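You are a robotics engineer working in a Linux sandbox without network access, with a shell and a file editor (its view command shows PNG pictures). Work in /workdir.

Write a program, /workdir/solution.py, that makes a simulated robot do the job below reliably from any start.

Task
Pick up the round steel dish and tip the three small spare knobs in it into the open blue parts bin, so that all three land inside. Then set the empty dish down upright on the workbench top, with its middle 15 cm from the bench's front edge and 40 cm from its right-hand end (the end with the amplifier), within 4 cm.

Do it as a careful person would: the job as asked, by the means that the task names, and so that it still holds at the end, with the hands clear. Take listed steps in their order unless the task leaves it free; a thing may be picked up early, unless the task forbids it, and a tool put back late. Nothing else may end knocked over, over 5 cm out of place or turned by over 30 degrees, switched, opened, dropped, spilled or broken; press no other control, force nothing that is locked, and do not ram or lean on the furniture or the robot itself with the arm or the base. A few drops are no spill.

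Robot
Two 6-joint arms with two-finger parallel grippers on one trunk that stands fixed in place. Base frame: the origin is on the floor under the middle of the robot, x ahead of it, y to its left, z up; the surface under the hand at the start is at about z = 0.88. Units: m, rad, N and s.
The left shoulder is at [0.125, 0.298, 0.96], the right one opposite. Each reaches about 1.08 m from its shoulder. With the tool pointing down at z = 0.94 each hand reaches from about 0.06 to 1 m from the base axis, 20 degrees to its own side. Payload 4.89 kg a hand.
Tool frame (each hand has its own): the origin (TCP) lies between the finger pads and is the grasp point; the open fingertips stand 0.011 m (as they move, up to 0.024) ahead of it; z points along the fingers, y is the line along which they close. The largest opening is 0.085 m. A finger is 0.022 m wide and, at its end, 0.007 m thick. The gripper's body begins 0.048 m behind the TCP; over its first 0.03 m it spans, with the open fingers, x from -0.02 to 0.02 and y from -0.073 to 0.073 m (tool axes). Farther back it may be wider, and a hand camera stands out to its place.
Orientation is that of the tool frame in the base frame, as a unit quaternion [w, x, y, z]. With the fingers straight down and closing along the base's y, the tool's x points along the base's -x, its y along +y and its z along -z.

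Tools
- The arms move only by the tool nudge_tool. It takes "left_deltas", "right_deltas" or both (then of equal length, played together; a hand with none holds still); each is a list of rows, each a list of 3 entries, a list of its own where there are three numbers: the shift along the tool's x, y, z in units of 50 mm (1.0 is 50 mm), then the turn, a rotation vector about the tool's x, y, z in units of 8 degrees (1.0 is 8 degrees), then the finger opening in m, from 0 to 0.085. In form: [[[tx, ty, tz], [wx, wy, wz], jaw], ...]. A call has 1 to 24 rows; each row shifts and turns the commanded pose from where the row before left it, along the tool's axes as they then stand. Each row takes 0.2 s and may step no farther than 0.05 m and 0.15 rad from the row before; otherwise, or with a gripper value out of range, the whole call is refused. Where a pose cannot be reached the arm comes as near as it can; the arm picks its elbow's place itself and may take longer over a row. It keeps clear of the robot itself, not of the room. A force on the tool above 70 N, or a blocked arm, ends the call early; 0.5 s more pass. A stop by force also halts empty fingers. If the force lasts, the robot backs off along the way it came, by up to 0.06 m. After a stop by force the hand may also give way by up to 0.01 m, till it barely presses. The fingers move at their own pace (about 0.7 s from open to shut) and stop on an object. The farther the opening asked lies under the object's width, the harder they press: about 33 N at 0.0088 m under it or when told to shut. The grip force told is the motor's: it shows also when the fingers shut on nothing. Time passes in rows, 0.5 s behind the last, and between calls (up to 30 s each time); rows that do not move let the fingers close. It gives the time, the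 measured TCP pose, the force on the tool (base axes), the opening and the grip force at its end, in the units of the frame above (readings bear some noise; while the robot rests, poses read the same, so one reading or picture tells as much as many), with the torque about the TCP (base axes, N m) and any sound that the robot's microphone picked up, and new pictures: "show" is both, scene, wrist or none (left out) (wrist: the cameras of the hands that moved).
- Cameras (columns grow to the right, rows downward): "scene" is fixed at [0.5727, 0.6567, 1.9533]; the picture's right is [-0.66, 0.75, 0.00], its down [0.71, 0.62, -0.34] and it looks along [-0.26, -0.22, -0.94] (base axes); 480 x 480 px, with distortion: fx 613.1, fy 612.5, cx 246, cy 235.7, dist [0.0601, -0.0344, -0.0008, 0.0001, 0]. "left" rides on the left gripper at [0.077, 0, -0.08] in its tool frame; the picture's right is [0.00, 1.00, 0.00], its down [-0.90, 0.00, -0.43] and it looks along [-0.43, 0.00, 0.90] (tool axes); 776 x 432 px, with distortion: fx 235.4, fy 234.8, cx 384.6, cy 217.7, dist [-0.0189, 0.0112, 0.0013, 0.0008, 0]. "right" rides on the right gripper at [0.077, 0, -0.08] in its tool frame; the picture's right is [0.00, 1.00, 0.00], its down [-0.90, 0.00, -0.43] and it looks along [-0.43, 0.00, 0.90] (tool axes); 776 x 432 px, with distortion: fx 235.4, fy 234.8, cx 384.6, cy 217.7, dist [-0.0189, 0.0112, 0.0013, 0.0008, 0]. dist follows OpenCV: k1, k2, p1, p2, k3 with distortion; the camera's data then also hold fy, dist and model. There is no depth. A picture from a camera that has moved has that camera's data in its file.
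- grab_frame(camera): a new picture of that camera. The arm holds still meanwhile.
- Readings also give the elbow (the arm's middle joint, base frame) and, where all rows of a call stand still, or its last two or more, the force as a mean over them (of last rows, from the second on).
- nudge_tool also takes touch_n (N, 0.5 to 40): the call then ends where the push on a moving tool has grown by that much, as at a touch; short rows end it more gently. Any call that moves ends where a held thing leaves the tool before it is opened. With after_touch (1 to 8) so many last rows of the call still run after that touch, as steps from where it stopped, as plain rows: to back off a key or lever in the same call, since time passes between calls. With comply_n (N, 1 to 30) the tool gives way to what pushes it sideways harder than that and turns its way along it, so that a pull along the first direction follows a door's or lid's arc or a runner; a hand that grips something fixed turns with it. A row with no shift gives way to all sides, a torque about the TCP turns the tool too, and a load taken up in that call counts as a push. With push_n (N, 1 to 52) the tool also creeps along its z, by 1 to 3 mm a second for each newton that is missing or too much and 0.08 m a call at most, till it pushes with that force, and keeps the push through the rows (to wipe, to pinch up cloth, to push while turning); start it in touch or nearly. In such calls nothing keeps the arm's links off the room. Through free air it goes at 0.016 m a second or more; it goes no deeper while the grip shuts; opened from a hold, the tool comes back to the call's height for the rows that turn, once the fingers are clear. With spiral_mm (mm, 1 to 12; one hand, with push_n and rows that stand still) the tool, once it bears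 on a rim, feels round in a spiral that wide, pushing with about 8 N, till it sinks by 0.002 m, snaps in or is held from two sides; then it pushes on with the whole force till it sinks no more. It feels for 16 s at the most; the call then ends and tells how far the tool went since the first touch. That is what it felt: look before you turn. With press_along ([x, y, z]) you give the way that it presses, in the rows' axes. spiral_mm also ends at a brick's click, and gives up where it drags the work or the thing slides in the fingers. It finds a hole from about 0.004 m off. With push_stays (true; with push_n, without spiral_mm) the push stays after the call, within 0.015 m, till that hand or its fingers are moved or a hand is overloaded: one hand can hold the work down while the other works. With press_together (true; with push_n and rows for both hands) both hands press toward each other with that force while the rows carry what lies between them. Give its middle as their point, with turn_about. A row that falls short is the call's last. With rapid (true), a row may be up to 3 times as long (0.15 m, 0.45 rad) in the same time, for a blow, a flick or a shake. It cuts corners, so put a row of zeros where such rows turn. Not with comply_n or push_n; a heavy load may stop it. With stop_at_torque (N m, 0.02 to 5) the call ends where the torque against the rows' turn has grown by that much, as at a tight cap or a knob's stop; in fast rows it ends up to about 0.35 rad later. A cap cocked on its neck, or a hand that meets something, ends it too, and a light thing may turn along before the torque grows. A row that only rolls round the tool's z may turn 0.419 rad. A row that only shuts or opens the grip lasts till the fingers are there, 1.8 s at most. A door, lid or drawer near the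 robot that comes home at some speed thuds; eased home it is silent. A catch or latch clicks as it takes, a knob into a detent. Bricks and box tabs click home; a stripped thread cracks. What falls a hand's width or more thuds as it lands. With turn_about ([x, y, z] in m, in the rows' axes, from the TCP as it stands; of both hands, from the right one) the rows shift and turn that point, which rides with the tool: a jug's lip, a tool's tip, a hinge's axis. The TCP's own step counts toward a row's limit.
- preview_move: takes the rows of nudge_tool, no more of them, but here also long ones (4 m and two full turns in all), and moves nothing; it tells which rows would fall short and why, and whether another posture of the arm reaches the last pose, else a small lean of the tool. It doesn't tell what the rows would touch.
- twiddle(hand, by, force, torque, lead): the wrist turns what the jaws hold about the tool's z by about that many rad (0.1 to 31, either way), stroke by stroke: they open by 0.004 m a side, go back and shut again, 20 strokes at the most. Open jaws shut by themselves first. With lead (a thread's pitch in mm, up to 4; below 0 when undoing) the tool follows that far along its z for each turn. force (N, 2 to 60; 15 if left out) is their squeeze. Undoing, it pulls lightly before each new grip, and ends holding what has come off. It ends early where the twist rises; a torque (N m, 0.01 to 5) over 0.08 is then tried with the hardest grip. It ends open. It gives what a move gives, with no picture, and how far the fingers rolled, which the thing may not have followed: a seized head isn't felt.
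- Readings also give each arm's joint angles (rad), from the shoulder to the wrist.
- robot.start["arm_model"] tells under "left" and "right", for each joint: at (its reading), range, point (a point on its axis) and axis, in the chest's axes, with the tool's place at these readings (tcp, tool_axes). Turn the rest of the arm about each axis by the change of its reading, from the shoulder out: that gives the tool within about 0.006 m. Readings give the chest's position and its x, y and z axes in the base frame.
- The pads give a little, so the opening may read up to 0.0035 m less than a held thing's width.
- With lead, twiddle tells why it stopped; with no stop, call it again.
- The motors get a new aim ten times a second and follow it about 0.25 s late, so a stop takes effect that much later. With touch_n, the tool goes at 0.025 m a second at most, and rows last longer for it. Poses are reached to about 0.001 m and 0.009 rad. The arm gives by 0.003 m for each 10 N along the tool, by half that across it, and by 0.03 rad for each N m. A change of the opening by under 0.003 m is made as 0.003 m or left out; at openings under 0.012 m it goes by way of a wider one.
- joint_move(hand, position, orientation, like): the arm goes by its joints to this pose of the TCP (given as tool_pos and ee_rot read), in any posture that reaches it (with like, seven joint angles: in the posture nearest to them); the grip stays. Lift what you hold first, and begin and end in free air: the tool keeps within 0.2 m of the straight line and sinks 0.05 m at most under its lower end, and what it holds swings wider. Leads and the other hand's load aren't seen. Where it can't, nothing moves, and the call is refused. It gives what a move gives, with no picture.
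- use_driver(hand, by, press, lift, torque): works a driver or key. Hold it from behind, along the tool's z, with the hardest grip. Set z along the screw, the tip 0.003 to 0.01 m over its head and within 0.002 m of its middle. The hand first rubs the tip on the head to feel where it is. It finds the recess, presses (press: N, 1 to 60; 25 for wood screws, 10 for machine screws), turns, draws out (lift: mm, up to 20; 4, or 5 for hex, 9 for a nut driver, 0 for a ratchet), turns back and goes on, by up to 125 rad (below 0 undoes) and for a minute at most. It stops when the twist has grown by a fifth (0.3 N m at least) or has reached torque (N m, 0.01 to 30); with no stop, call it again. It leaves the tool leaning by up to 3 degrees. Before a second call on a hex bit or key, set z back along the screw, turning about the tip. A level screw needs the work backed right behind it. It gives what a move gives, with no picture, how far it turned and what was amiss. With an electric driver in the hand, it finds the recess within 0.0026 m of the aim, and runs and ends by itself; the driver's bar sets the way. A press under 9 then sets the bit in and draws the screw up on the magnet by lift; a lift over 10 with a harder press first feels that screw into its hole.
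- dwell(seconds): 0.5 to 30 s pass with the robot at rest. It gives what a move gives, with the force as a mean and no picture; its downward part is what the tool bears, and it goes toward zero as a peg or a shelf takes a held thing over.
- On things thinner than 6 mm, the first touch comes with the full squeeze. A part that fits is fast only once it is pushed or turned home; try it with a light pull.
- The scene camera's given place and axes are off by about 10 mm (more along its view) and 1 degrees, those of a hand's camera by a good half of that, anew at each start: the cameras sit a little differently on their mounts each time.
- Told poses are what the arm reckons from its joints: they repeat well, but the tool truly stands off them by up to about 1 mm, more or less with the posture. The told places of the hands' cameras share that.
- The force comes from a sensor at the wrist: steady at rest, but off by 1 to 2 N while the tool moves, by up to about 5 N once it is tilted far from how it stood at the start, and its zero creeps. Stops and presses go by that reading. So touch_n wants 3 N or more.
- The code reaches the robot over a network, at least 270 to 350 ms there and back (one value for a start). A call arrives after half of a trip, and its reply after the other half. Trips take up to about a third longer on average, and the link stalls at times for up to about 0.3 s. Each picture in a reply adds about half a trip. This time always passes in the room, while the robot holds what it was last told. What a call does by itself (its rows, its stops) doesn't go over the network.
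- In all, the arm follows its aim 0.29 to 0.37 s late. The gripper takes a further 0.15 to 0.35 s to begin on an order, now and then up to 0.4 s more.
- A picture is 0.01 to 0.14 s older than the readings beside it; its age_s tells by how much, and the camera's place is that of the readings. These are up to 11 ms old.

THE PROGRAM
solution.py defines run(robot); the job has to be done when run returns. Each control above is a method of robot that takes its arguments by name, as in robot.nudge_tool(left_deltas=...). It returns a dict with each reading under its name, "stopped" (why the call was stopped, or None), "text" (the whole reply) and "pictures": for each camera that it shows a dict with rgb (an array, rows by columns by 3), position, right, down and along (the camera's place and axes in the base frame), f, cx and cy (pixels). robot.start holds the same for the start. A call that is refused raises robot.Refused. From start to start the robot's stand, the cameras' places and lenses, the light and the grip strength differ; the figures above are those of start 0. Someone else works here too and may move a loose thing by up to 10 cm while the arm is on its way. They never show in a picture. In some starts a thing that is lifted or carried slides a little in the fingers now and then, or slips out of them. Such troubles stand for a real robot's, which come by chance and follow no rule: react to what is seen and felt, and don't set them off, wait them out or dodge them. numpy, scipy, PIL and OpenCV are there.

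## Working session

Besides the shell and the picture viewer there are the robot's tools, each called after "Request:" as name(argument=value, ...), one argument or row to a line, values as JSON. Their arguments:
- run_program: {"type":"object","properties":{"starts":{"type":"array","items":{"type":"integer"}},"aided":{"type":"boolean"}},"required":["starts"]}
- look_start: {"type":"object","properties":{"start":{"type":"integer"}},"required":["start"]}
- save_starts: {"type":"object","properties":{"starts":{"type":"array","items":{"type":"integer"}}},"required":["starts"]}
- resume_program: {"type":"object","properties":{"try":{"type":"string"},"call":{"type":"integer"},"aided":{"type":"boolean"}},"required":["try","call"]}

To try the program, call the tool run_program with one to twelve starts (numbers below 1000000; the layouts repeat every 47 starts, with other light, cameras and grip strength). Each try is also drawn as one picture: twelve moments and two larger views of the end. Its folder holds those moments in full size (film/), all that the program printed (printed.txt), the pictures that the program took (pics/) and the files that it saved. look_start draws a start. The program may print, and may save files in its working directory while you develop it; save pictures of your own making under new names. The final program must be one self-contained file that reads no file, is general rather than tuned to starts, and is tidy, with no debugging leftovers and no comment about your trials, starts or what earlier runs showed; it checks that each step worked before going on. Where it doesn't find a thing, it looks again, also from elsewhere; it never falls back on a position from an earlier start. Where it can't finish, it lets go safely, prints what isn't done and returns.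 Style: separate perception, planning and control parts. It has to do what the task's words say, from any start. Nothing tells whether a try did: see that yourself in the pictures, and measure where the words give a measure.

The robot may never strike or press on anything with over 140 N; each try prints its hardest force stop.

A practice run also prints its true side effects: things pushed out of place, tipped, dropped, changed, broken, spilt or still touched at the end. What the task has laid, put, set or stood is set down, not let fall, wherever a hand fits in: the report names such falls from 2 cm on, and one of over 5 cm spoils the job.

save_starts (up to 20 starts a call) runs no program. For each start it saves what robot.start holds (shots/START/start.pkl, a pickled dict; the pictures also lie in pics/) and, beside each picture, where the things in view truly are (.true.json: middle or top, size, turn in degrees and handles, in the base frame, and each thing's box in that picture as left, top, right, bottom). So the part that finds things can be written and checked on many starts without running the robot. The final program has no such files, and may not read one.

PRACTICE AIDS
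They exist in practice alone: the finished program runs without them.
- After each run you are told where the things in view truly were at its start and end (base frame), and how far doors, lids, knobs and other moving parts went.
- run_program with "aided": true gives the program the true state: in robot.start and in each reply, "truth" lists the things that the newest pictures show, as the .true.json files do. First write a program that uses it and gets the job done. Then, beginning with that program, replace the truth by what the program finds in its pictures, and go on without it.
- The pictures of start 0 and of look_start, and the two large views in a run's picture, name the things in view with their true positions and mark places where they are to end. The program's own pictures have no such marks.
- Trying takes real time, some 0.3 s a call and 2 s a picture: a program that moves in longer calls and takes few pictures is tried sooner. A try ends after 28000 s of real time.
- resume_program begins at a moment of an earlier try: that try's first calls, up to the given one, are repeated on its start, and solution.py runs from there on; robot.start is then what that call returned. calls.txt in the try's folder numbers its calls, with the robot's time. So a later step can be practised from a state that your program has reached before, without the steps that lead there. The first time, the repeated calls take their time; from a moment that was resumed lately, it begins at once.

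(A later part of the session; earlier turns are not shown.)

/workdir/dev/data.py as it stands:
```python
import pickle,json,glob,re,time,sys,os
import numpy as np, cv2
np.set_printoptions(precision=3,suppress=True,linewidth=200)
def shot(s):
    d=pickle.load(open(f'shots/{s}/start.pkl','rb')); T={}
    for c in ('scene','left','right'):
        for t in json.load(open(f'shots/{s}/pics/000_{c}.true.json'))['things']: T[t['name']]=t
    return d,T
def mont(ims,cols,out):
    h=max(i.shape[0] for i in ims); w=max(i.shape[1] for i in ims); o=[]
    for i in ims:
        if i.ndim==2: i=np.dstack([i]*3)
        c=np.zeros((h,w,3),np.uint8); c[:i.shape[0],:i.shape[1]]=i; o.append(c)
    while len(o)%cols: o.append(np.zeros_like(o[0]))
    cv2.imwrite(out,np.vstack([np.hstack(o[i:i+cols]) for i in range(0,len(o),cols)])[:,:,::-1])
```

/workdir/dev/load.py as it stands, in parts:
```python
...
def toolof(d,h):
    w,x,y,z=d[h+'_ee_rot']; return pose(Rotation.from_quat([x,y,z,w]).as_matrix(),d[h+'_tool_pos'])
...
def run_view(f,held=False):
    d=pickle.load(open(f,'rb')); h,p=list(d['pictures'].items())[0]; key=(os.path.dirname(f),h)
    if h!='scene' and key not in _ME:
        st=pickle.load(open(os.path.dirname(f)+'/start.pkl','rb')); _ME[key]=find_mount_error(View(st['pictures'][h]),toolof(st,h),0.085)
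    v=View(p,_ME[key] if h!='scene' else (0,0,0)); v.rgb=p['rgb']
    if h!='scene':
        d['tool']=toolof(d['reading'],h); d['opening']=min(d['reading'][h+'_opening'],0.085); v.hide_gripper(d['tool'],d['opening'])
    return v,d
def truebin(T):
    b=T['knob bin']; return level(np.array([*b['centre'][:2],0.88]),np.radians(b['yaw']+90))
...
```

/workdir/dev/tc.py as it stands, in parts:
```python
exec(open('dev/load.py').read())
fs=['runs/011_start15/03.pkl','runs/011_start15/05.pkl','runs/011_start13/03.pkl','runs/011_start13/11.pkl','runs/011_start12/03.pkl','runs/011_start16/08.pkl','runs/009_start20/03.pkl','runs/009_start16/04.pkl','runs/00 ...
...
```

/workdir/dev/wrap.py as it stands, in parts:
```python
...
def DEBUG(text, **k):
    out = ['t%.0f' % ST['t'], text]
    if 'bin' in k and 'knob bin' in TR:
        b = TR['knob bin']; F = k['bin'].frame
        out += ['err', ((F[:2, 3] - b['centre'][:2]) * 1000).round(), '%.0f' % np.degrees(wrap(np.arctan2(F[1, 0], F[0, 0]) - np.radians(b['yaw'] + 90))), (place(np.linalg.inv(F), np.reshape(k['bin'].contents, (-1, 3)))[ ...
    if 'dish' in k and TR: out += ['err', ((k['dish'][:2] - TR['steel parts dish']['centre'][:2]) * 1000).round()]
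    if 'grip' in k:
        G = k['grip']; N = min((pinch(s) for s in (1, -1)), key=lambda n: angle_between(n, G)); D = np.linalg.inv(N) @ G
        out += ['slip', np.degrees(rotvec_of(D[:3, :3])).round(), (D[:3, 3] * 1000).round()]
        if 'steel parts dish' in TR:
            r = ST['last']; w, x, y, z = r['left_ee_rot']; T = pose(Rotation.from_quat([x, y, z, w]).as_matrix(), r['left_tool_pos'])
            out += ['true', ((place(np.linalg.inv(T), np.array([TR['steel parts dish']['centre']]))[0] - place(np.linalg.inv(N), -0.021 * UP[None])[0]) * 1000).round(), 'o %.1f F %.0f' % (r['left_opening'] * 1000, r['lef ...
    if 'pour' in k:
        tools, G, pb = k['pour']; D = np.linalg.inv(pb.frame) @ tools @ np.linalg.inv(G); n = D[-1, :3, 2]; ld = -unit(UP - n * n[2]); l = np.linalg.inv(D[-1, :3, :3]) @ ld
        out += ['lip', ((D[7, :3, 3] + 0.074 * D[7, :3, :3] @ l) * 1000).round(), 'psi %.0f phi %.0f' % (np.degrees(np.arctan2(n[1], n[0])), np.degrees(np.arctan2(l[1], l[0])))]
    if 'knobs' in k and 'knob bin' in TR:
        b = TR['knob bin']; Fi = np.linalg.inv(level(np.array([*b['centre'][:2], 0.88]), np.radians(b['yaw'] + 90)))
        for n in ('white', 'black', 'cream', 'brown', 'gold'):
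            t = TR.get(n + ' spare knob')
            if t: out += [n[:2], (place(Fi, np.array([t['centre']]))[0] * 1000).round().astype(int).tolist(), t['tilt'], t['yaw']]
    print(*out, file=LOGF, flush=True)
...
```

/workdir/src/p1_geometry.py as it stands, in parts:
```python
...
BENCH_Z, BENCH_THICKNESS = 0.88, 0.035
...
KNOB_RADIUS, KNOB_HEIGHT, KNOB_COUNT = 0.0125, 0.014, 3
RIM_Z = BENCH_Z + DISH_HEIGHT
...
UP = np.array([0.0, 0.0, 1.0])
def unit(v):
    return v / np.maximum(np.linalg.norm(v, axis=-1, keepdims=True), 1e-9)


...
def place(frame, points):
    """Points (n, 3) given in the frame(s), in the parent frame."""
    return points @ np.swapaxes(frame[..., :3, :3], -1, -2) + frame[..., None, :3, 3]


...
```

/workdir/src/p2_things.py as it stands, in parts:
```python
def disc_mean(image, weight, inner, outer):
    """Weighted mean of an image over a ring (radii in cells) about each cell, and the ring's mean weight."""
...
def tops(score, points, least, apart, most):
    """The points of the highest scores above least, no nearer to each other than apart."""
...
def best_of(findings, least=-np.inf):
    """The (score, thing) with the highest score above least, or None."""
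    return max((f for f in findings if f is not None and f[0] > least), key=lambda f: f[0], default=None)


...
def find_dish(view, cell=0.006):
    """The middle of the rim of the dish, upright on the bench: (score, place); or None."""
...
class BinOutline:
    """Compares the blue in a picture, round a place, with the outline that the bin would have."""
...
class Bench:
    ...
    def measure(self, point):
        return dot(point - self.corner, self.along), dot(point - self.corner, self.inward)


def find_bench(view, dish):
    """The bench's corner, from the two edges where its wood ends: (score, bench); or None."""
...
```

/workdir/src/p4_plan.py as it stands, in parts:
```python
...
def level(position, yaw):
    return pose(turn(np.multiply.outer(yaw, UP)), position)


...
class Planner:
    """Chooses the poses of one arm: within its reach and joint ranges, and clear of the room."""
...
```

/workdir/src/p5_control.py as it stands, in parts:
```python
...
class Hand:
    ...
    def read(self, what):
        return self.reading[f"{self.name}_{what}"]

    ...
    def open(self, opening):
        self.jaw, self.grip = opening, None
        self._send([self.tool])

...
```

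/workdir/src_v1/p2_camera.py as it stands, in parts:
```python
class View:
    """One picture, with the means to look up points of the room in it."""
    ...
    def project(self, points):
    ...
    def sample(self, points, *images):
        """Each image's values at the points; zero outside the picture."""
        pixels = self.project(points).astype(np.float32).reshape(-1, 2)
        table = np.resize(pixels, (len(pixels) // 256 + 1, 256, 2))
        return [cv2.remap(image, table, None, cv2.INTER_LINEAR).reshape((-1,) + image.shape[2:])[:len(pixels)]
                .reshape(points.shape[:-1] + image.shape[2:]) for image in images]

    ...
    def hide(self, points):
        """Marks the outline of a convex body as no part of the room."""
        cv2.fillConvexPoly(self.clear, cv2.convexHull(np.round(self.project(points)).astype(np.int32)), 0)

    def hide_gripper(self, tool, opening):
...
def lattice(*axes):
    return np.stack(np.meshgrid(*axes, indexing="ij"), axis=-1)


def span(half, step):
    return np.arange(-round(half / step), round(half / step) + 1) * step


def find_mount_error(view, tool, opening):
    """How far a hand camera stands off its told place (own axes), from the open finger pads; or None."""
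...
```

View /tmp/a.png

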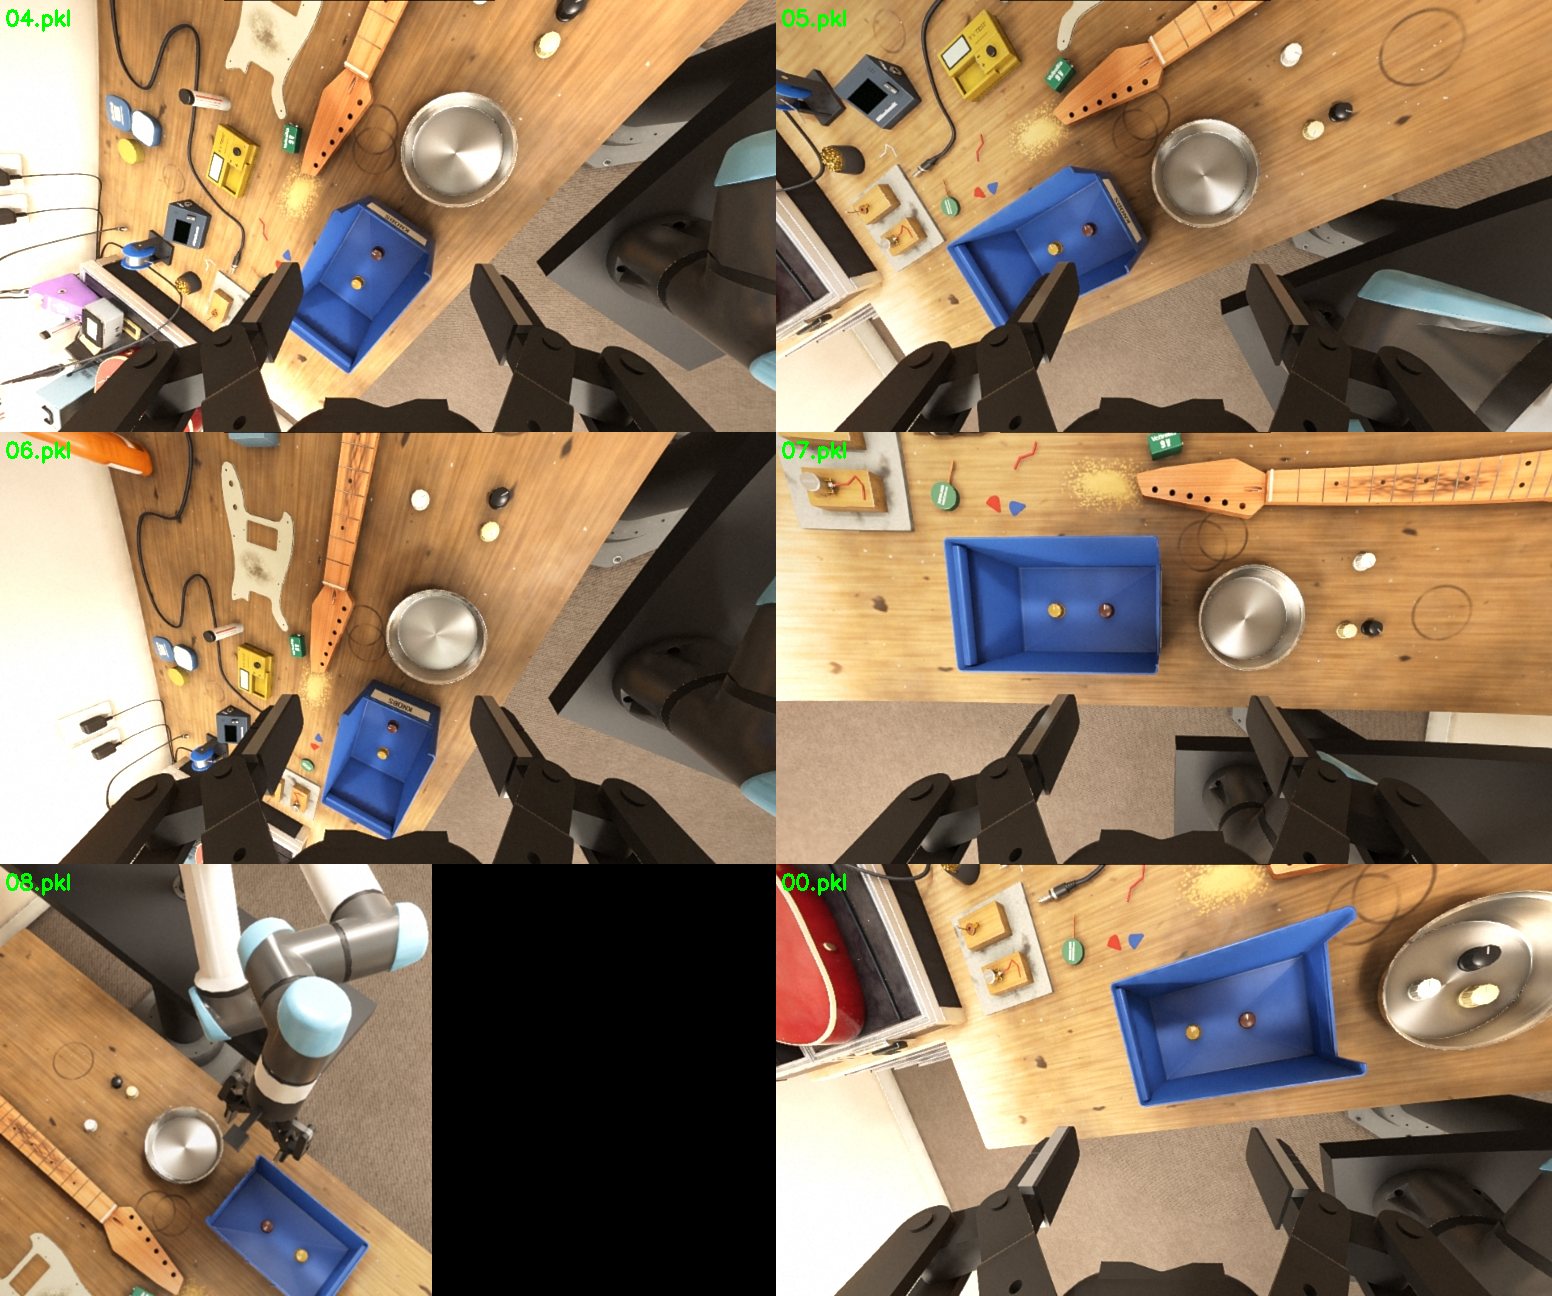

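```bash
cd /workdir; cat > /tmp/t1.py <<'EOF'
exec(open('dev/load.py').read())
ims=[]
for r in sorted(glob.glob('runs/014_start*'))+['runs/012_start6']:
    st=pickle.load(open(r+'/start.pkl','rb'))
    fs=sorted(glob.glob(r+'/[0-9][0-9].pkl'))
    for f in (fs[-5:-1] if '014' in r else fs[4:6]):
        v,d=run_view(f)
        if 'tool' not in d: continue
        T=d['TR']; c=np.array(T['steel parts dish']['centre'])
        cell=0.0015
        pts=np.array([c[0],c[1]-0.1,0])+lattice(span(0.25,cell),span(0.3,cell),[BENCH_Z+0.01])[:,:,0]
        col,clear=v.sample(pts,v.colour,v.clear)
        wood=np.dstack([cv2.resize(ndimage.median_filter(col[::4,::4,i],13),col.shape[1::-1]) for i in range(3)])
        dl=(col-wood).mean(-1); dw=(col-wood)[...,0]-(col-wood)[...,2]; ww=wood[...,0]-wood[...,2]
        out=[]
        for n in ('white','black','cream'):
            k=np.array(T[n+' spare knob']['centre']); m=(np.linalg.norm(pts[...,:2]-k[:2],axis=-1)<0.007)&(clear>0.5)
            if m.sum()>10: out.append('%s dl %.2f dw %.2f (wood %.2f)'%(n[:2],np.median(dl[m]),np.median(dw[m]),np.median(ww[m])))
        print(f,' | '.join(out))
        ims.append(np.hstack([np.clip(np.exp(col)-8,0,255).astype(np.uint8),np.dstack([np.clip(-dw/np.maximum(ww,0.2)*255*clear,0,255).astype(np.uint8)]*3)]))
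mont(ims[::2],2,'/tmp/a.png')
EOF
python /tmp/t1.py
```

```text
runs/014_start0/04.pkl bl dl -0.09 dw -0.37 (wood 0.64) | cr dl 0.44 dw -0.69 (wood 0.76)
runs/014_start0/05.pkl wh dl 0.67 dw -0.75 (wood 0.80) | bl dl -0.77 dw -0.58 (wood 0.80) | cr dl 0.55 dw -0.56 (wood 0.77)
runs/014_start0/06.pkl wh dl 0.70 dw -0.78 (wood 0.81) | bl dl -0.77 dw -0.55 (wood 0.77) | cr dl 0.49 dw -0.56 (wood 0.72)
runs/014_start0/07.pkl wh dl 0.62 dw -0.76 (wood 0.79) | bl dl -0.86 dw -0.54 (wood 0.81) | cr dl 0.54 dw -0.60 (wood 0.79)
runs/014_start1/06.pkl wh dl 0.78 dw -0.59 (wood 0.61) | bl dl -0.67 dw -0.54 (wood 0.58) | cr dl 0.42 dw -0.20 (wood 0.36)
runs/014_start1/07.pkl wh dl 0.75 dw -0.59 (wood 0.61) | bl dl -0.80 dw -0.55 (wood 0.59) | cr dl 0.39 dw -0.28 (wood 0.36)
runs/014_start1/08.pkl wh dl 0.87 dw -0.59 (wood 0.64) | bl dl -0.53 dw -0.53 (wood 0.64) | cr dl 0.30 dw -0.09 (wood 0.55)
runs/014_start1/09.pkl wh dl 0.80 dw -0.60 (wood 0.63) | bl dl -0.60 dw -0.53 (wood 0.66) | cr dl 0.30 dw -0.17 (wood 0.43)
runs/014_start2/06.pkl cr dl 0.62 dw -0.45 (wood 0.67)
runs/014_start2/07.pkl wh dl 0.76 dw -0.61 (wood 0.66) | bl dl -0.96 dw -0.58 (wood 0.67) | cr dl 0.62 dw -0.43 (wood 0.67)
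runs/014_start2/08.pkl wh dl 0.79 dw -0.63 (wood 0.65) | bl dl -0.85 dw -0.57 (wood 0.65) | cr dl 0.59 dw -0.41 (wood 0.63)
runs/014_start2/09.pkl wh dl 0.79 dw -0.61 (wood 0.65) | bl dl -0.88 dw -0.58 (wood 0.65) | cr dl 0.58 dw -0.44 (wood 0.63)
runs/014_start3/04.pkl wh dl 0.48 dw -0.52 (wood 0.52) | bl dl -0.51 dw -0.53 (wood 0.50) | cr dl 0.43 dw -0.49 (wood 0.51)
runs/014_start3/05.pkl wh dl 0.45 dw -0.52 (wood 0.52) | bl dl -0.53 dw -0.54 (wood 0.50) | cr dl 0.42 dw -0.48 (wood 0.49)
runs/014_start3/06.pkl wh dl 0.45 dw -0.47 (wood 0.47) | bl dl -0.52 dw -0.45 (wood 0.43) | cr dl 0.41 dw -0.42 (wood 0.45)
runs/014_start3/07.pkl wh dl 0.52 dw -0.52 (wood 0.52) | bl dl -0.42 dw -0.54 (wood 0.51) | cr dl 0.49 dw -0.42 (wood 0.50)
runs/012_start6/04.pkl wh dl -0.29 dw -0.20 (wood 0.49) | bl dl -0.87 dw -0.16 (wood 0.19) | cr dl 0.56 dw 0.16 (wood 0.10)
runs/012_start6/05.pkl wh dl 1.08 dw -0.47 (wood 0.50) | bl dl -0.78 dw -0.23 (wood 0.21) | cr dl 0.20 dw 0.10 (wood 0.21)
```

View /tmp/a.png

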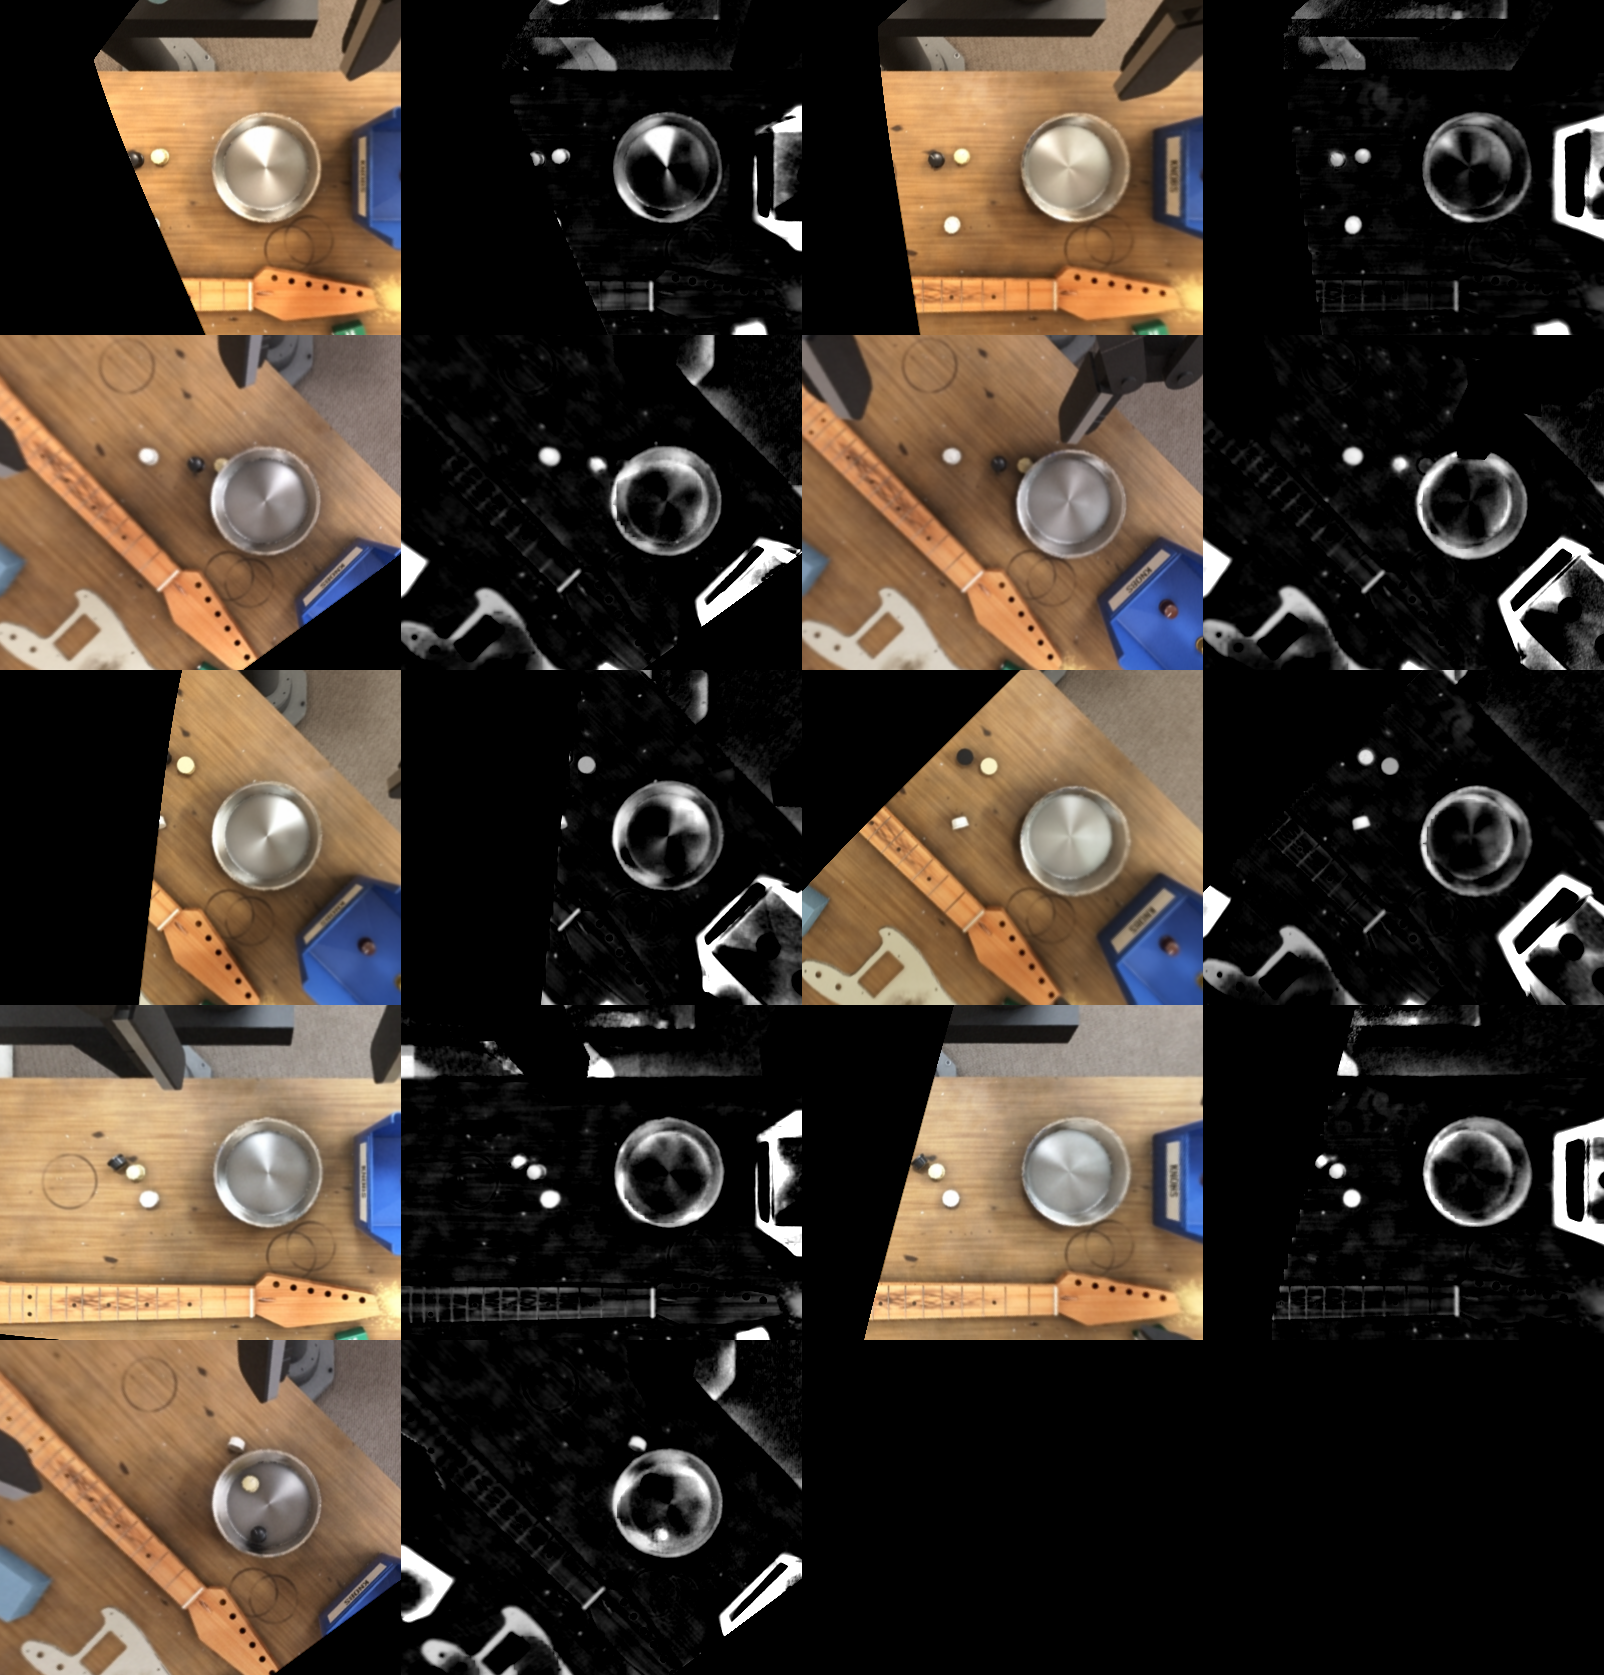

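```bash
cd /workdir; grep -h " down " runs/01*/log.txt | awk '{print $3}' | sort -n | tr '\n' ' '; echo
cat >> src/p2_things.py <<'EOF'


def find_strays(view, bench, cell=0.0015):
    """The middles of knobs on the bench's free front part: small round spots, paler or greyer than the wood."""
    strip = lattice(0.65 + span(0.55, cell), 0.135 + span(0.13, cell), [KNOB_HEIGHT / 2])[:, :, 0]
    points = bench.corner + strip @ [bench.along, bench.inward, UP]
    light, warmth, clear = view.sample(points, view.light, view.warmth, view.clear)
    (wood_light, _), (wood_warmth, _) = (disc_mean(i, clear, 0.02 / cell, 0.05 / cell) for i in (light, warmth))
    odd = np.maximum(1 - warmth / np.maximum(wood_warmth, 0.2), (light - wood_light) / 0.5) > 0.45
    inside, seen = disc_mean(odd, clear, 0, KNOB_RADIUS / cell)
    around, _ = disc_mean(odd, clear, 0.02 / cell, 0.03 / cell)
    steep = unit(view.position - points)[..., 2] > 0.6
    return tops((inside * seen - around) * steep, points, 0.3, 0.02, KNOB_COUNT)
EOF
cat > /tmp/t2.py <<'EOF'
exec(open('dev/load.py').read())
def bench_of(r):
    st=pickle.load(open(r+'/start.pkl','rb')); vs=[]
    for h in ('left','right'):
        me=find_mount_error(View(st['pictures'][h]),toolof(st,h),0.085)
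        v=View(st['pictures'][h],me if me is not None else (0,0,0)); v.hide_gripper(toolof(st,h),0.085); vs.append(v)
    d=best_of(map(find_dish,vs))
    return best_of(find_bench(v,d[1]) for v in vs)[1]
for r in sys.argv[1:]:
    B=bench_of(r)
    for f in sorted(glob.glob(r+'/[0-9][0-9].pkl')):
        v,d=run_view(f)
        if 'tool' not in d or d['opening']<0.02: continue
        T=d['TR']; c=np.array(T['steel parts dish']['centre'])
        v.hide(place(level(np.array([*c[:2],RIM_Z]),0.0),1.05*Planner.DISH_SKIN)); v.hide(place(truebin(T),1.06*BinOutline.FACES.reshape(-1,3)))
        t0=time.time(); S=find_strays(v,B); t0=time.time()-t0
        K=[np.array(T[n+' spare knob']['centre']) for n in ('white','black','cream')]
        K=[k for k in K if k[2]<0.895 and np.abs(place(np.linalg.inv(truebin(T)),k[None])[0,0])>0.12]
        out=[]
        for s in S:
            e=min([(s-k)[:2]*1000 for k in K] or [np.array([99,99])],key=np.linalg.norm)
            out.append(str(e.round()) if np.linalg.norm(e)<15 else 'FALSE %.2f %.2f'%B.measure(s))
        if out or K: print(f,len(K),out,'%.2f'%t0)
EOF
python /tmp/t2.py runs/014_start* runs/012_start*
```

```text
-0.0043 -0.0040 -0.0022 -0.0022 -0.0017 -0.0013 -0.0012 -0.0007 -0.0004 -0.0003 -0.0002 0.0090 0.0193 
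runs/014_start0/00.pkl 0 ['FALSE 0.67 0.26', 'FALSE 0.61 0.26', 'FALSE 0.65 0.26'] 0.07
runs/014_start0/01.pkl 0 ['FALSE 0.56 0.24', 'FALSE 0.67 0.26', 'FALSE 0.56 0.04'] 0.07
runs/014_start0/03.pkl 3 ['FALSE 0.66 0.26', 'FALSE 0.56 0.03', 'FALSE 0.57 0.24'] 0.07
runs/014_start0/04.pkl 3 ['[-2. -3.]', 'FALSE 0.66 0.26', '[-3. -7.]'] 0.08
runs/014_start0/05.pkl 3 ['[ 0. -1.]', '[-1. -3.]', 'FALSE 0.66 0.26'] 0.08
runs/014_start0/06.pkl 3 ['[-1. -1.]', '[-2. -2.]', '[-3. -3.]'] 0.07
runs/014_start0/07.pkl 3 ['[ 2. -2.]', '[ 1. -8.]', 'FALSE 0.67 0.26'] 0.07
runs/014_start1/00.pkl 0 ['FALSE 0.66 0.25', 'FALSE 0.61 0.26'] 0.06
runs/014_start1/01.pkl 0 ['FALSE 0.59 0.26'] 0.06
runs/014_start1/02.pkl 0 ['FALSE 0.65 0.26'] 0.06
runs/014_start1/03.pkl 0 ['FALSE 0.58 0.26'] 0.06
runs/014_start1/05.pkl 3 ['[-2.  4.]', '[-0. -1.]', '[-2.  2.]'] 0.07
runs/014_start1/06.pkl 3 ['[-5. -4.]', '[-4.  1.]', 'FALSE 0.65 0.26'] 0.07
runs/014_start1/07.pkl 3 ['[-4. -1.]', '[-4.  1.]', 'FALSE 0.65 0.26'] 0.07
runs/014_start1/08.pkl 3 ['[-4. -1.]', '[-2.  2.]', '[-3.  1.]'] 0.07
runs/014_start1/09.pkl 3 ['[-5.  0.]', '[-5.  2.]', '[-4. -0.]'] 0.07
runs/014_start2/00.pkl 0 ['FALSE 0.67 0.26', 'FALSE 0.62 0.26', 'FALSE 1.05 0.01'] 0.06
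runs/014_start2/01.pkl 0 ['FALSE 0.60 0.26'] 0.07
runs/014_start2/02.pkl 0 ['FALSE 0.65 0.26', 'FALSE 0.94 0.01'] 0.07
runs/014_start2/03.pkl 0 ['FALSE 0.59 0.26'] 0.07
runs/014_start2/05.pkl 3 ['[ 1. -3.]', '[ 0. -4.]', 'FALSE 0.39 0.17'] 0.07
runs/014_start2/06.pkl 3 ['[-5. -2.]', 'FALSE 0.67 0.26', 'FALSE 0.65 0.26'] 0.08
runs/014_start2/07.pkl 3 ['[-5. -2.]', '[-2. -2.]', '[-4. -4.]'] 0.08
runs/014_start2/08.pkl 3 ['[-2.  1.]', '[-1.  1.]', '[-1. -1.]'] 0.08
runs/014_start2/09.pkl 3 ['[-5.  0.]', '[-1. -1.]', '[-4. -2.]'] 0.07
runs/014_start3/01.pkl 0 ['FALSE 0.66 0.26', 'FALSE 0.56 0.24', 'FALSE 0.59 0.25'] 0.07
runs/014_start3/03.pkl 3 ['FALSE 0.59 0.25', 'FALSE 0.67 0.26', 'FALSE 0.61 0.26'] 0.07
runs/014_start3/04.pkl 3 ['[ 2. -4.]', '[-0.  0.]', 'FALSE 0.66 0.26'] 0.08
runs/014_start3/05.pkl 3 ['[ 0. -4.]', '[-0. -1.]', '[-4. -5.]'] 0.08
runs/014_start3/06.pkl 3 ['[ 0. -1.]', '[-0.  2.]', '[-6. -4.]'] 0.07
runs/014_start3/07.pkl 3 ['[ 0. -4.]', '[-2. -4.]', 'FALSE 0.68 0.26'] 0.08
runs/012_start15/00.pkl 0 ['FALSE 0.67 0.26', 'FALSE 0.62 0.26', 'FALSE 0.67 0.06'] 0.06
runs/012_start15/01.pkl 0 ['FALSE 0.56 0.24', 'FALSE 0.51 0.03', 'FALSE 0.55 0.04'] 0.07
runs/012_start15/07.pkl 0 ['FALSE 0.44 0.25', 'FALSE 0.34 0.25', 'FALSE 0.32 0.04'] 0.07
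runs/012_start15/08.pkl 0 ['FALSE 0.40 0.26', 'FALSE 0.44 0.25'] 0.06Traceback (most recent call last):
  File "/tmp/t2.py", line 10, in <module>
    B=bench_of(r)
  File "/tmp/t2.py", line 8, in bench_of
    return best_of(find_bench(v,d[1]) for v in vs)[1]
           ~~~~~~~^^^^^^^^^^^^^^^^^^^^^^^^^^^^^^^^
  File "src/p2_things.py", line 23, in best_of
    return max((f for f in findings if f is not None and f[0] > least), key=lambda f: f[0], default=None)
  File "src/p2_things.py", line 23, in <genexpr>
    return max((f for f in findings if f is not None and f[0] > least), key=lambda f: f[0], default=None)
                           ^^^^^^^^
  File "/tmp/t2.py", line 8, in <genexpr>
    return best_of(find_bench(v,d[1]) for v in vs)[1]
                                ~^^^
TypeError: 'NoneType' object is not subscriptable
```

```bash
cd /workdir; python - <<'EOF'
s=open('src/p2_things.py').read()
i=s.index('def find_strays')
s=s[:i]+'''def find_strays(view, bench, cell=0.0015):
    """The middles of knobs on the bench's free front part: small spots that are greyer or paler than the wood."""
    strip = lattice(0.65 + span(0.55, cell), 0.13 + span(0.125, cell), [KNOB_HEIGHT / 2])[:, :, 0]
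    points = bench.corner + strip @ [bench.along, bench.inward, UP]
    light, warmth, clear = view.sample(points, view.light, view.warmth, view.clear)
    (wood_light, _), (wood_warmth, _) = (disc_mean(i, clear, 0.02 / cell, 0.05 / cell) for i in (light, warmth))
    greyer = 1 - warmth / np.maximum(wood_warmth, 0.2)
    odd = (greyer > 0.05) & (greyer + np.maximum(light - wood_light, 0) > 0.45)
    inside, seen = disc_mean(odd, clear, 0, KNOB_RADIUS / cell)
    around, _ = disc_mean(odd, clear, 0.02 / cell, 0.03 / cell)
    steep = unit(view.position - points)[..., 2] > 0.6
    return tops((inside * seen - around) * steep, points, 0.33, 0.02, KNOB_COUNT)
'''
open('src/p2_things.py','w').write(s)
s=open('/tmp/t2.py').read()
s=s.replace("d=best_of(map(find_dish,vs))","d=best_of(map(find_dish,vs)) or find_dish(View(st['pictures']['scene']))")
open('/tmp/t2.py','w').write(s)
EOF
python /tmp/t2.py runs/014_start* runs/012_start*
```

```text
runs/014_start0/01.pkl 0 ['FALSE 0.56 0.24'] 0.06
runs/014_start0/03.pkl 3 ['[-3.  4.]'] 0.06
runs/014_start0/04.pkl 3 ['[-1. -3.]', '[-2. -7.]'] 0.06
runs/014_start0/05.pkl 3 ['[ 1. -2.]', '[ 0. -3.]', '[-2. -4.]'] 0.07
runs/014_start0/06.pkl 3 ['[-2. -1.]', '[-1. -2.]', '[-4. -4.]'] 0.07
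runs/014_start0/07.pkl 3 ['[ 1. -2.]', '[ 0. -8.]', '[  1. -12.]'] 0.07
runs/014_start1/05.pkl 3 ['[-2.  4.]', '[ 0. -2.]', '[-3.  2.]'] 0.08
runs/014_start1/06.pkl 3 ['[-5. -3.]', '[-4.  1.]', '[-5. -1.]'] 0.07
runs/014_start1/07.pkl 3 ['[-4. -0.]', '[-4.  1.]'] 0.06
runs/014_start1/08.pkl 3 ['[-4. -0.]', '[-3.  2.]', '[-5.  1.]'] 0.08
runs/014_start1/09.pkl 3 ['[-5. -1.]', '[-4.  1.]', '[-4.  0.]'] 0.08
runs/014_start2/05.pkl 3 ['[ 0. -1.]', '[-0. -4.]'] 0.06
runs/014_start2/06.pkl 3 ['[-5. -2.]'] 0.07
runs/014_start2/07.pkl 3 ['[-5. -2.]', '[-4. -4.]', '[-4.  1.]'] 0.08
runs/014_start2/08.pkl 3 ['[-2.  2.]', '[-2. -2.]', '[-4.  3.]'] 0.08
runs/014_start2/09.pkl 3 ['[-4. -1.]', '[-4. -2.]', '[-1.  1.]'] 0.07
runs/014_start3/01.pkl 0 ['FALSE 0.55 0.22', 'FALSE 0.57 0.23'] 0.06
runs/014_start3/03.pkl 3 [] 0.05
runs/014_start3/04.pkl 3 ['[ 1. -4.]', '[-1.  0.]', '[-5. -5.]'] 0.06
runs/014_start3/05.pkl 3 ['[ 1. -4.]', '[-1.  0.]', '[-5. -5.]'] 0.07
runs/014_start3/06.pkl 3 ['[-0. -1.]', '[-1.  0.]', '[-5. -4.]'] 0.07
runs/014_start3/07.pkl 3 ['[-0. -4.]', '[-1. -4.]', '[ -3. -10.]'] 0.07
runs/012_start15/01.pkl 0 ['FALSE 0.57 0.24'] 0.06
runs/012_start21/01.pkl 0 ['FALSE 0.60 0.25'] 0.07
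runs/012_start21/03.pkl 0 ['FALSE 0.59 0.25'] 0.06
runs/012_start22/00.pkl 0 ['FALSE 1.10 0.01'] 0.07
runs/012_start22/08.pkl 0 ['FALSE 1.03 0.01'] 0.06
runs/012_start23/01.pkl 0 ['FALSE 0.73 0.10', 'FALSE 0.57 0.25'] 0.07
runs/012_start26/08.pkl 0 ['FALSE 0.41 0.01'] 0.06
runs/012_start27/00.pkl 0 ['FALSE 0.69 0.01', 'FALSE 1.01 0.01', 'FALSE 0.86 0.01'] 0.07
runs/012_start27/12.pkl 0 ['FALSE 0.92 0.01', 'FALSE 0.69 0.01'] 0.06
runs/012_start29/00.pkl 0 ['FALSE 0.68 0.25'] 0.07
runs/012_start29/01.pkl 0 ['FALSE 0.57 0.24'] 0.07
runs/012_start5/07.pkl 0 ['FALSE 0.29 0.01', 'FALSE 0.38 0.01', 'FALSE 0.32 0.01'] 0.07
runs/012_start6/03.pkl 1 ['[-0. -3.]'] 0.07
runs/012_start6/04.pkl 1 ['[-6.  2.]'] 0.07
runs/012_start6/05.pkl 1 ['[-0. -7.]'] 0.07
runs/012_start6/14.pkl 1 [] 0.06
runs/012_start6/15.pkl 1 [] 0.06
runs/012_start6/16.pkl 1 [] 0.06
runs/012_start6/17.pkl 1 [] 0.06
runs/012_start6/18.pkl 1 [] 0.05
```

```bash
cd /workdir; cat > /tmp/t3.py <<'EOF'
exec(open('/tmp/t2.py').read().split('for r in sys.argv')[0])
ims=[]
for f in sys.argv[1:]:
    B=bench_of(os.path.dirname(f)); v,d=run_view(f); T=d['TR']; c=np.array(T['steel parts dish']['centre'])
    v.hide(place(level(np.array([*c[:2],RIM_Z]),0.0),1.05*Planner.DISH_SKIN)); v.hide(place(truebin(T),1.06*BinOutline.FACES.reshape(-1,3)))
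    im=(v.rgb*(0.6+0.4*v.clear[...,None])).astype(np.uint8)
    for s in find_strays(v,B): cv2.circle(im,tuple(int(x) for x in v.project(s)),14,(0,255,0),1)
    ims.append(im)
mont(ims,2,'/tmp/a.png')
EOF
python /tmp/t3.py runs/014_start3/01.pkl runs/014_start0/01.pkl runs/012_start23/01.pkl runs/012_start27/00.pkl runs/014_start0/07.pkl runs/012_start6/18.pkl
```

```text
(no output)
```

View /tmp/a.png

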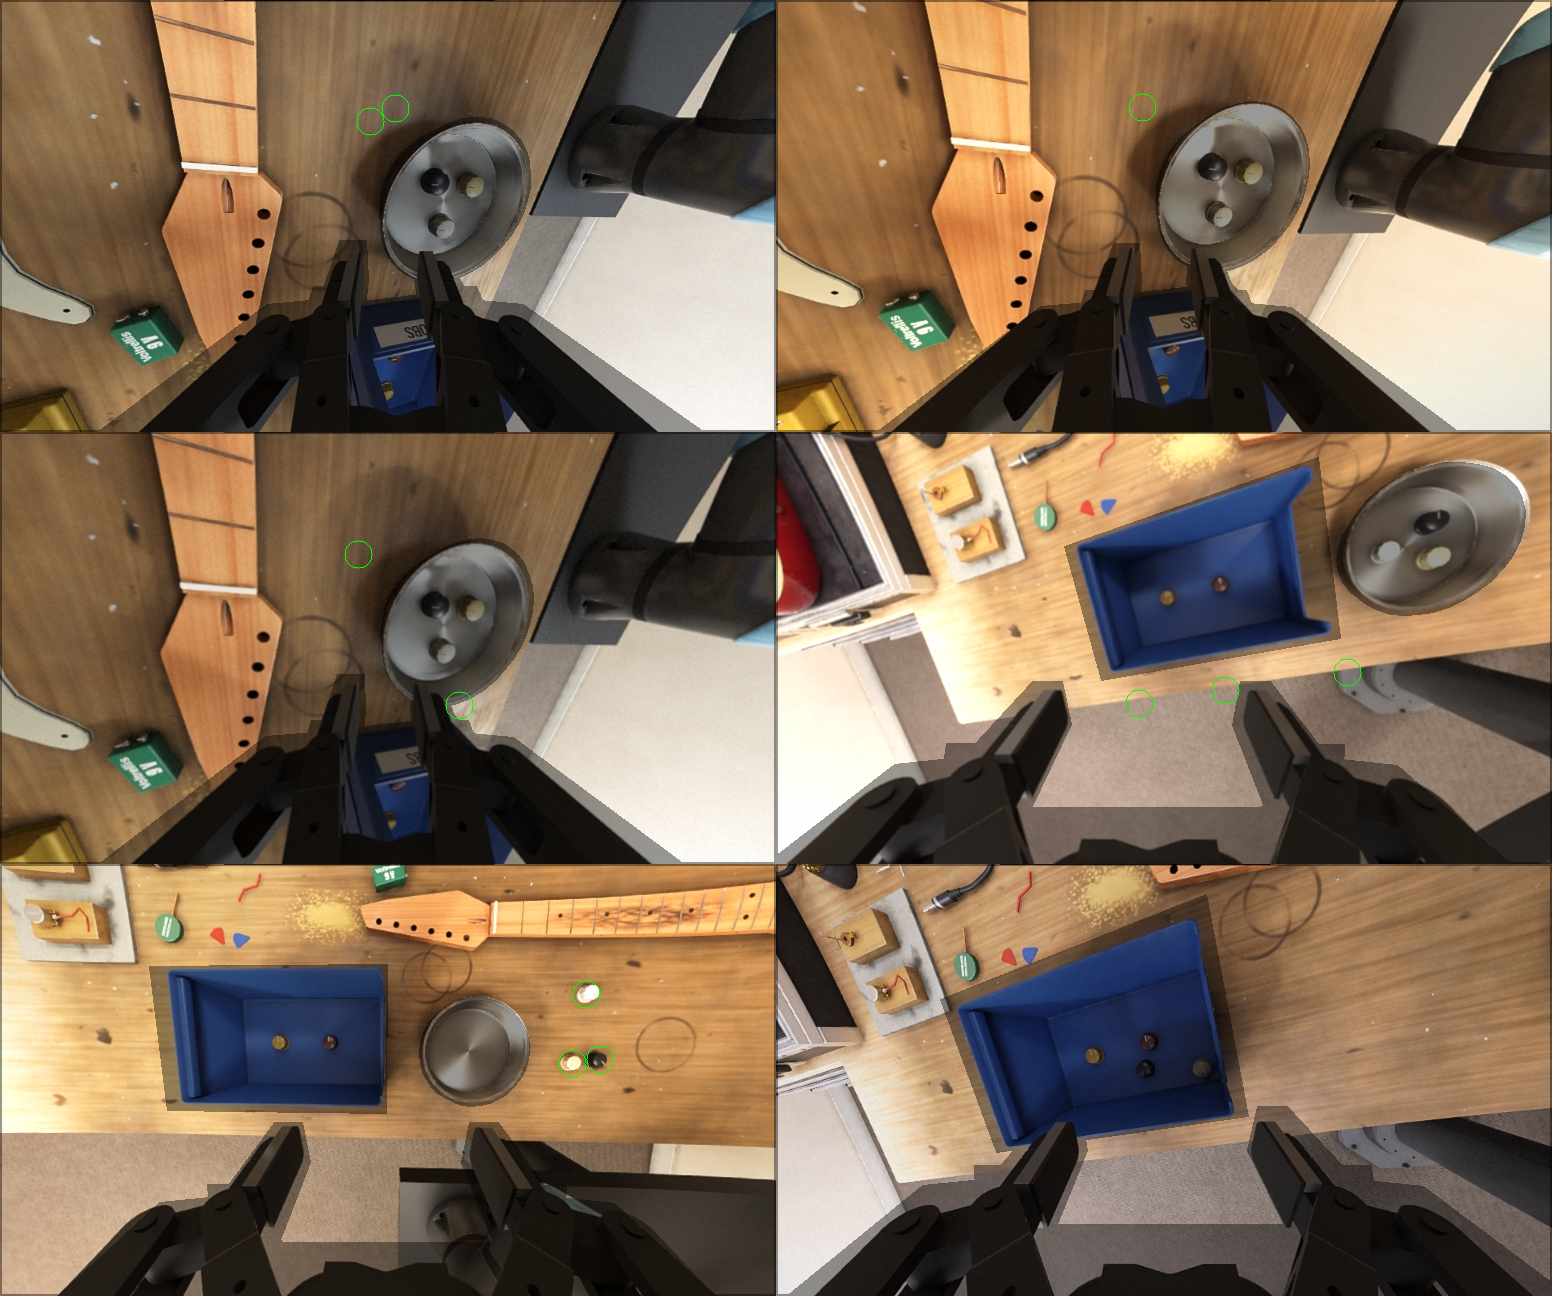

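```bash
cd /workdir; python - <<'EOF'
s=open('src/p2_things.py').read()
i=s.index('def find_strays')
s=s[:i]+'''def find_strays(view, bench, cell=0.0015):
    """The middles of knobs on the bench's free front part: small spots that are greyer and paler than the wood."""
    strip = lattice(0.65 + span(0.55, cell), 0.14 + span(0.15, cell), [KNOB_HEIGHT / 2])[:, :, 0]
    points = bench.corner + strip @ [bench.along, bench.inward, UP]
    light, warmth, clear = view.sample(points, view.light, view.warmth, view.clear)
    (wood_light, _), (wood_warmth, _) = (disc_mean(i, clear, 0.018 / cell, 0.04 / cell) for i in (light, warmth))
    greyer = 1 - warmth / np.maximum(wood_warmth, 0.2)
    odd = (greyer > 0.1) & (greyer + np.maximum(light - wood_light, 0) > 0.55)
    inside, seen = disc_mean(odd, clear, 0, KNOB_RADIUS / cell)
    around, seen_around = disc_mean(odd, clear, 0.02 / cell, 0.03 / cell)
    usable = (seen_around > 0.4) & (np.abs(strip[..., 1] - 0.14) < 0.115) & (unit(view.position - points)[..., 2] > 0.6)
    return tops((inside * seen - 0.5 * around) * usable, points, 0.33, 0.02, KNOB_COUNT)
'''
open('src/p2_things.py','w').write(s)
EOF
python /tmp/t2.py runs/014_start* runs/012_start* runs/011_start*
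```

```text
runs/014_start0/03.pkl 3 ['[-3.  4.]'] 0.07
runs/014_start0/04.pkl 3 ['[-2. -3.]', '[-3. -9.]'] 0.07
runs/014_start0/05.pkl 3 ['[ 1. -2.]', '[-0. -3.]', '[ 0. -3.]'] 0.08
runs/014_start0/06.pkl 3 ['[-1. -1.]', '[-2. -2.]', '[-3. -6.]'] 0.08
runs/014_start0/07.pkl 3 ['[ 2. -4.]', '[-0. -8.]', '[ -1. -12.]'] 0.08
runs/014_start1/05.pkl 3 ['[-2.  4.]', '[-4.  1.]'] 0.07
runs/014_start1/06.pkl 3 ['[-5. -2.]', '[-3.  0.]', '[-3. -0.]'] 0.08
runs/014_start1/07.pkl 3 ['[-5. -2.]', '[-4.  1.]'] 0.08
runs/014_start1/08.pkl 3 ['[-4.  1.]', '[-5.  0.]', '[-4.  3.]'] 0.08
runs/014_start1/09.pkl 3 ['[-5. -2.]', '[-5.  0.]', '[-4.  1.]'] 0.08
runs/014_start2/05.pkl 3 ['[-0. -2.]', '[-0. -4.]'] 0.07
runs/014_start2/06.pkl 3 ['[-4. -2.]'] 0.06
runs/014_start2/07.pkl 3 ['[-4. -2.]', '[-2. -2.]', '[-4. -5.]'] 0.07
runs/014_start2/08.pkl 3 ['[-2. -0.]', '[-1.  1.]', '[-3. -2.]'] 0.08
runs/014_start2/09.pkl 3 ['[-4. -0.]', '[-1. -1.]', '[-5. -2.]'] 0.07
runs/014_start3/03.pkl 3 [] 0.07
runs/014_start3/04.pkl 3 ['[ 1. -4.]', '[0. 0.]', '[-5. -4.]'] 0.08
runs/014_start3/05.pkl 3 ['[ 1. -4.]', '[ 0. -1.]', '[-5. -5.]'] 0.08
runs/014_start3/06.pkl 3 ['[-1. -1.]', '[-1.  0.]', '[-5. -4.]'] 0.08
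runs/014_start3/07.pkl 3 ['[ 1. -5.]', '[ 0. -4.]', '[ -4. -10.]'] 0.08
runs/012_start6/03.pkl 1 ['[-0. -2.]'] 0.07
runs/012_start6/04.pkl 1 ['[-6.  1.]'] 0.06
runs/012_start6/05.pkl 1 ['[ 1. -5.]'] 0.06
runs/012_start6/14.pkl 1 [] 0.06
runs/012_start6/15.pkl 1 [] 0.06
runs/012_start6/16.pkl 1 [] 0.06
runs/012_start6/17.pkl 1 [] 0.07
runs/012_start6/18.pkl 1 [] 0.07
```

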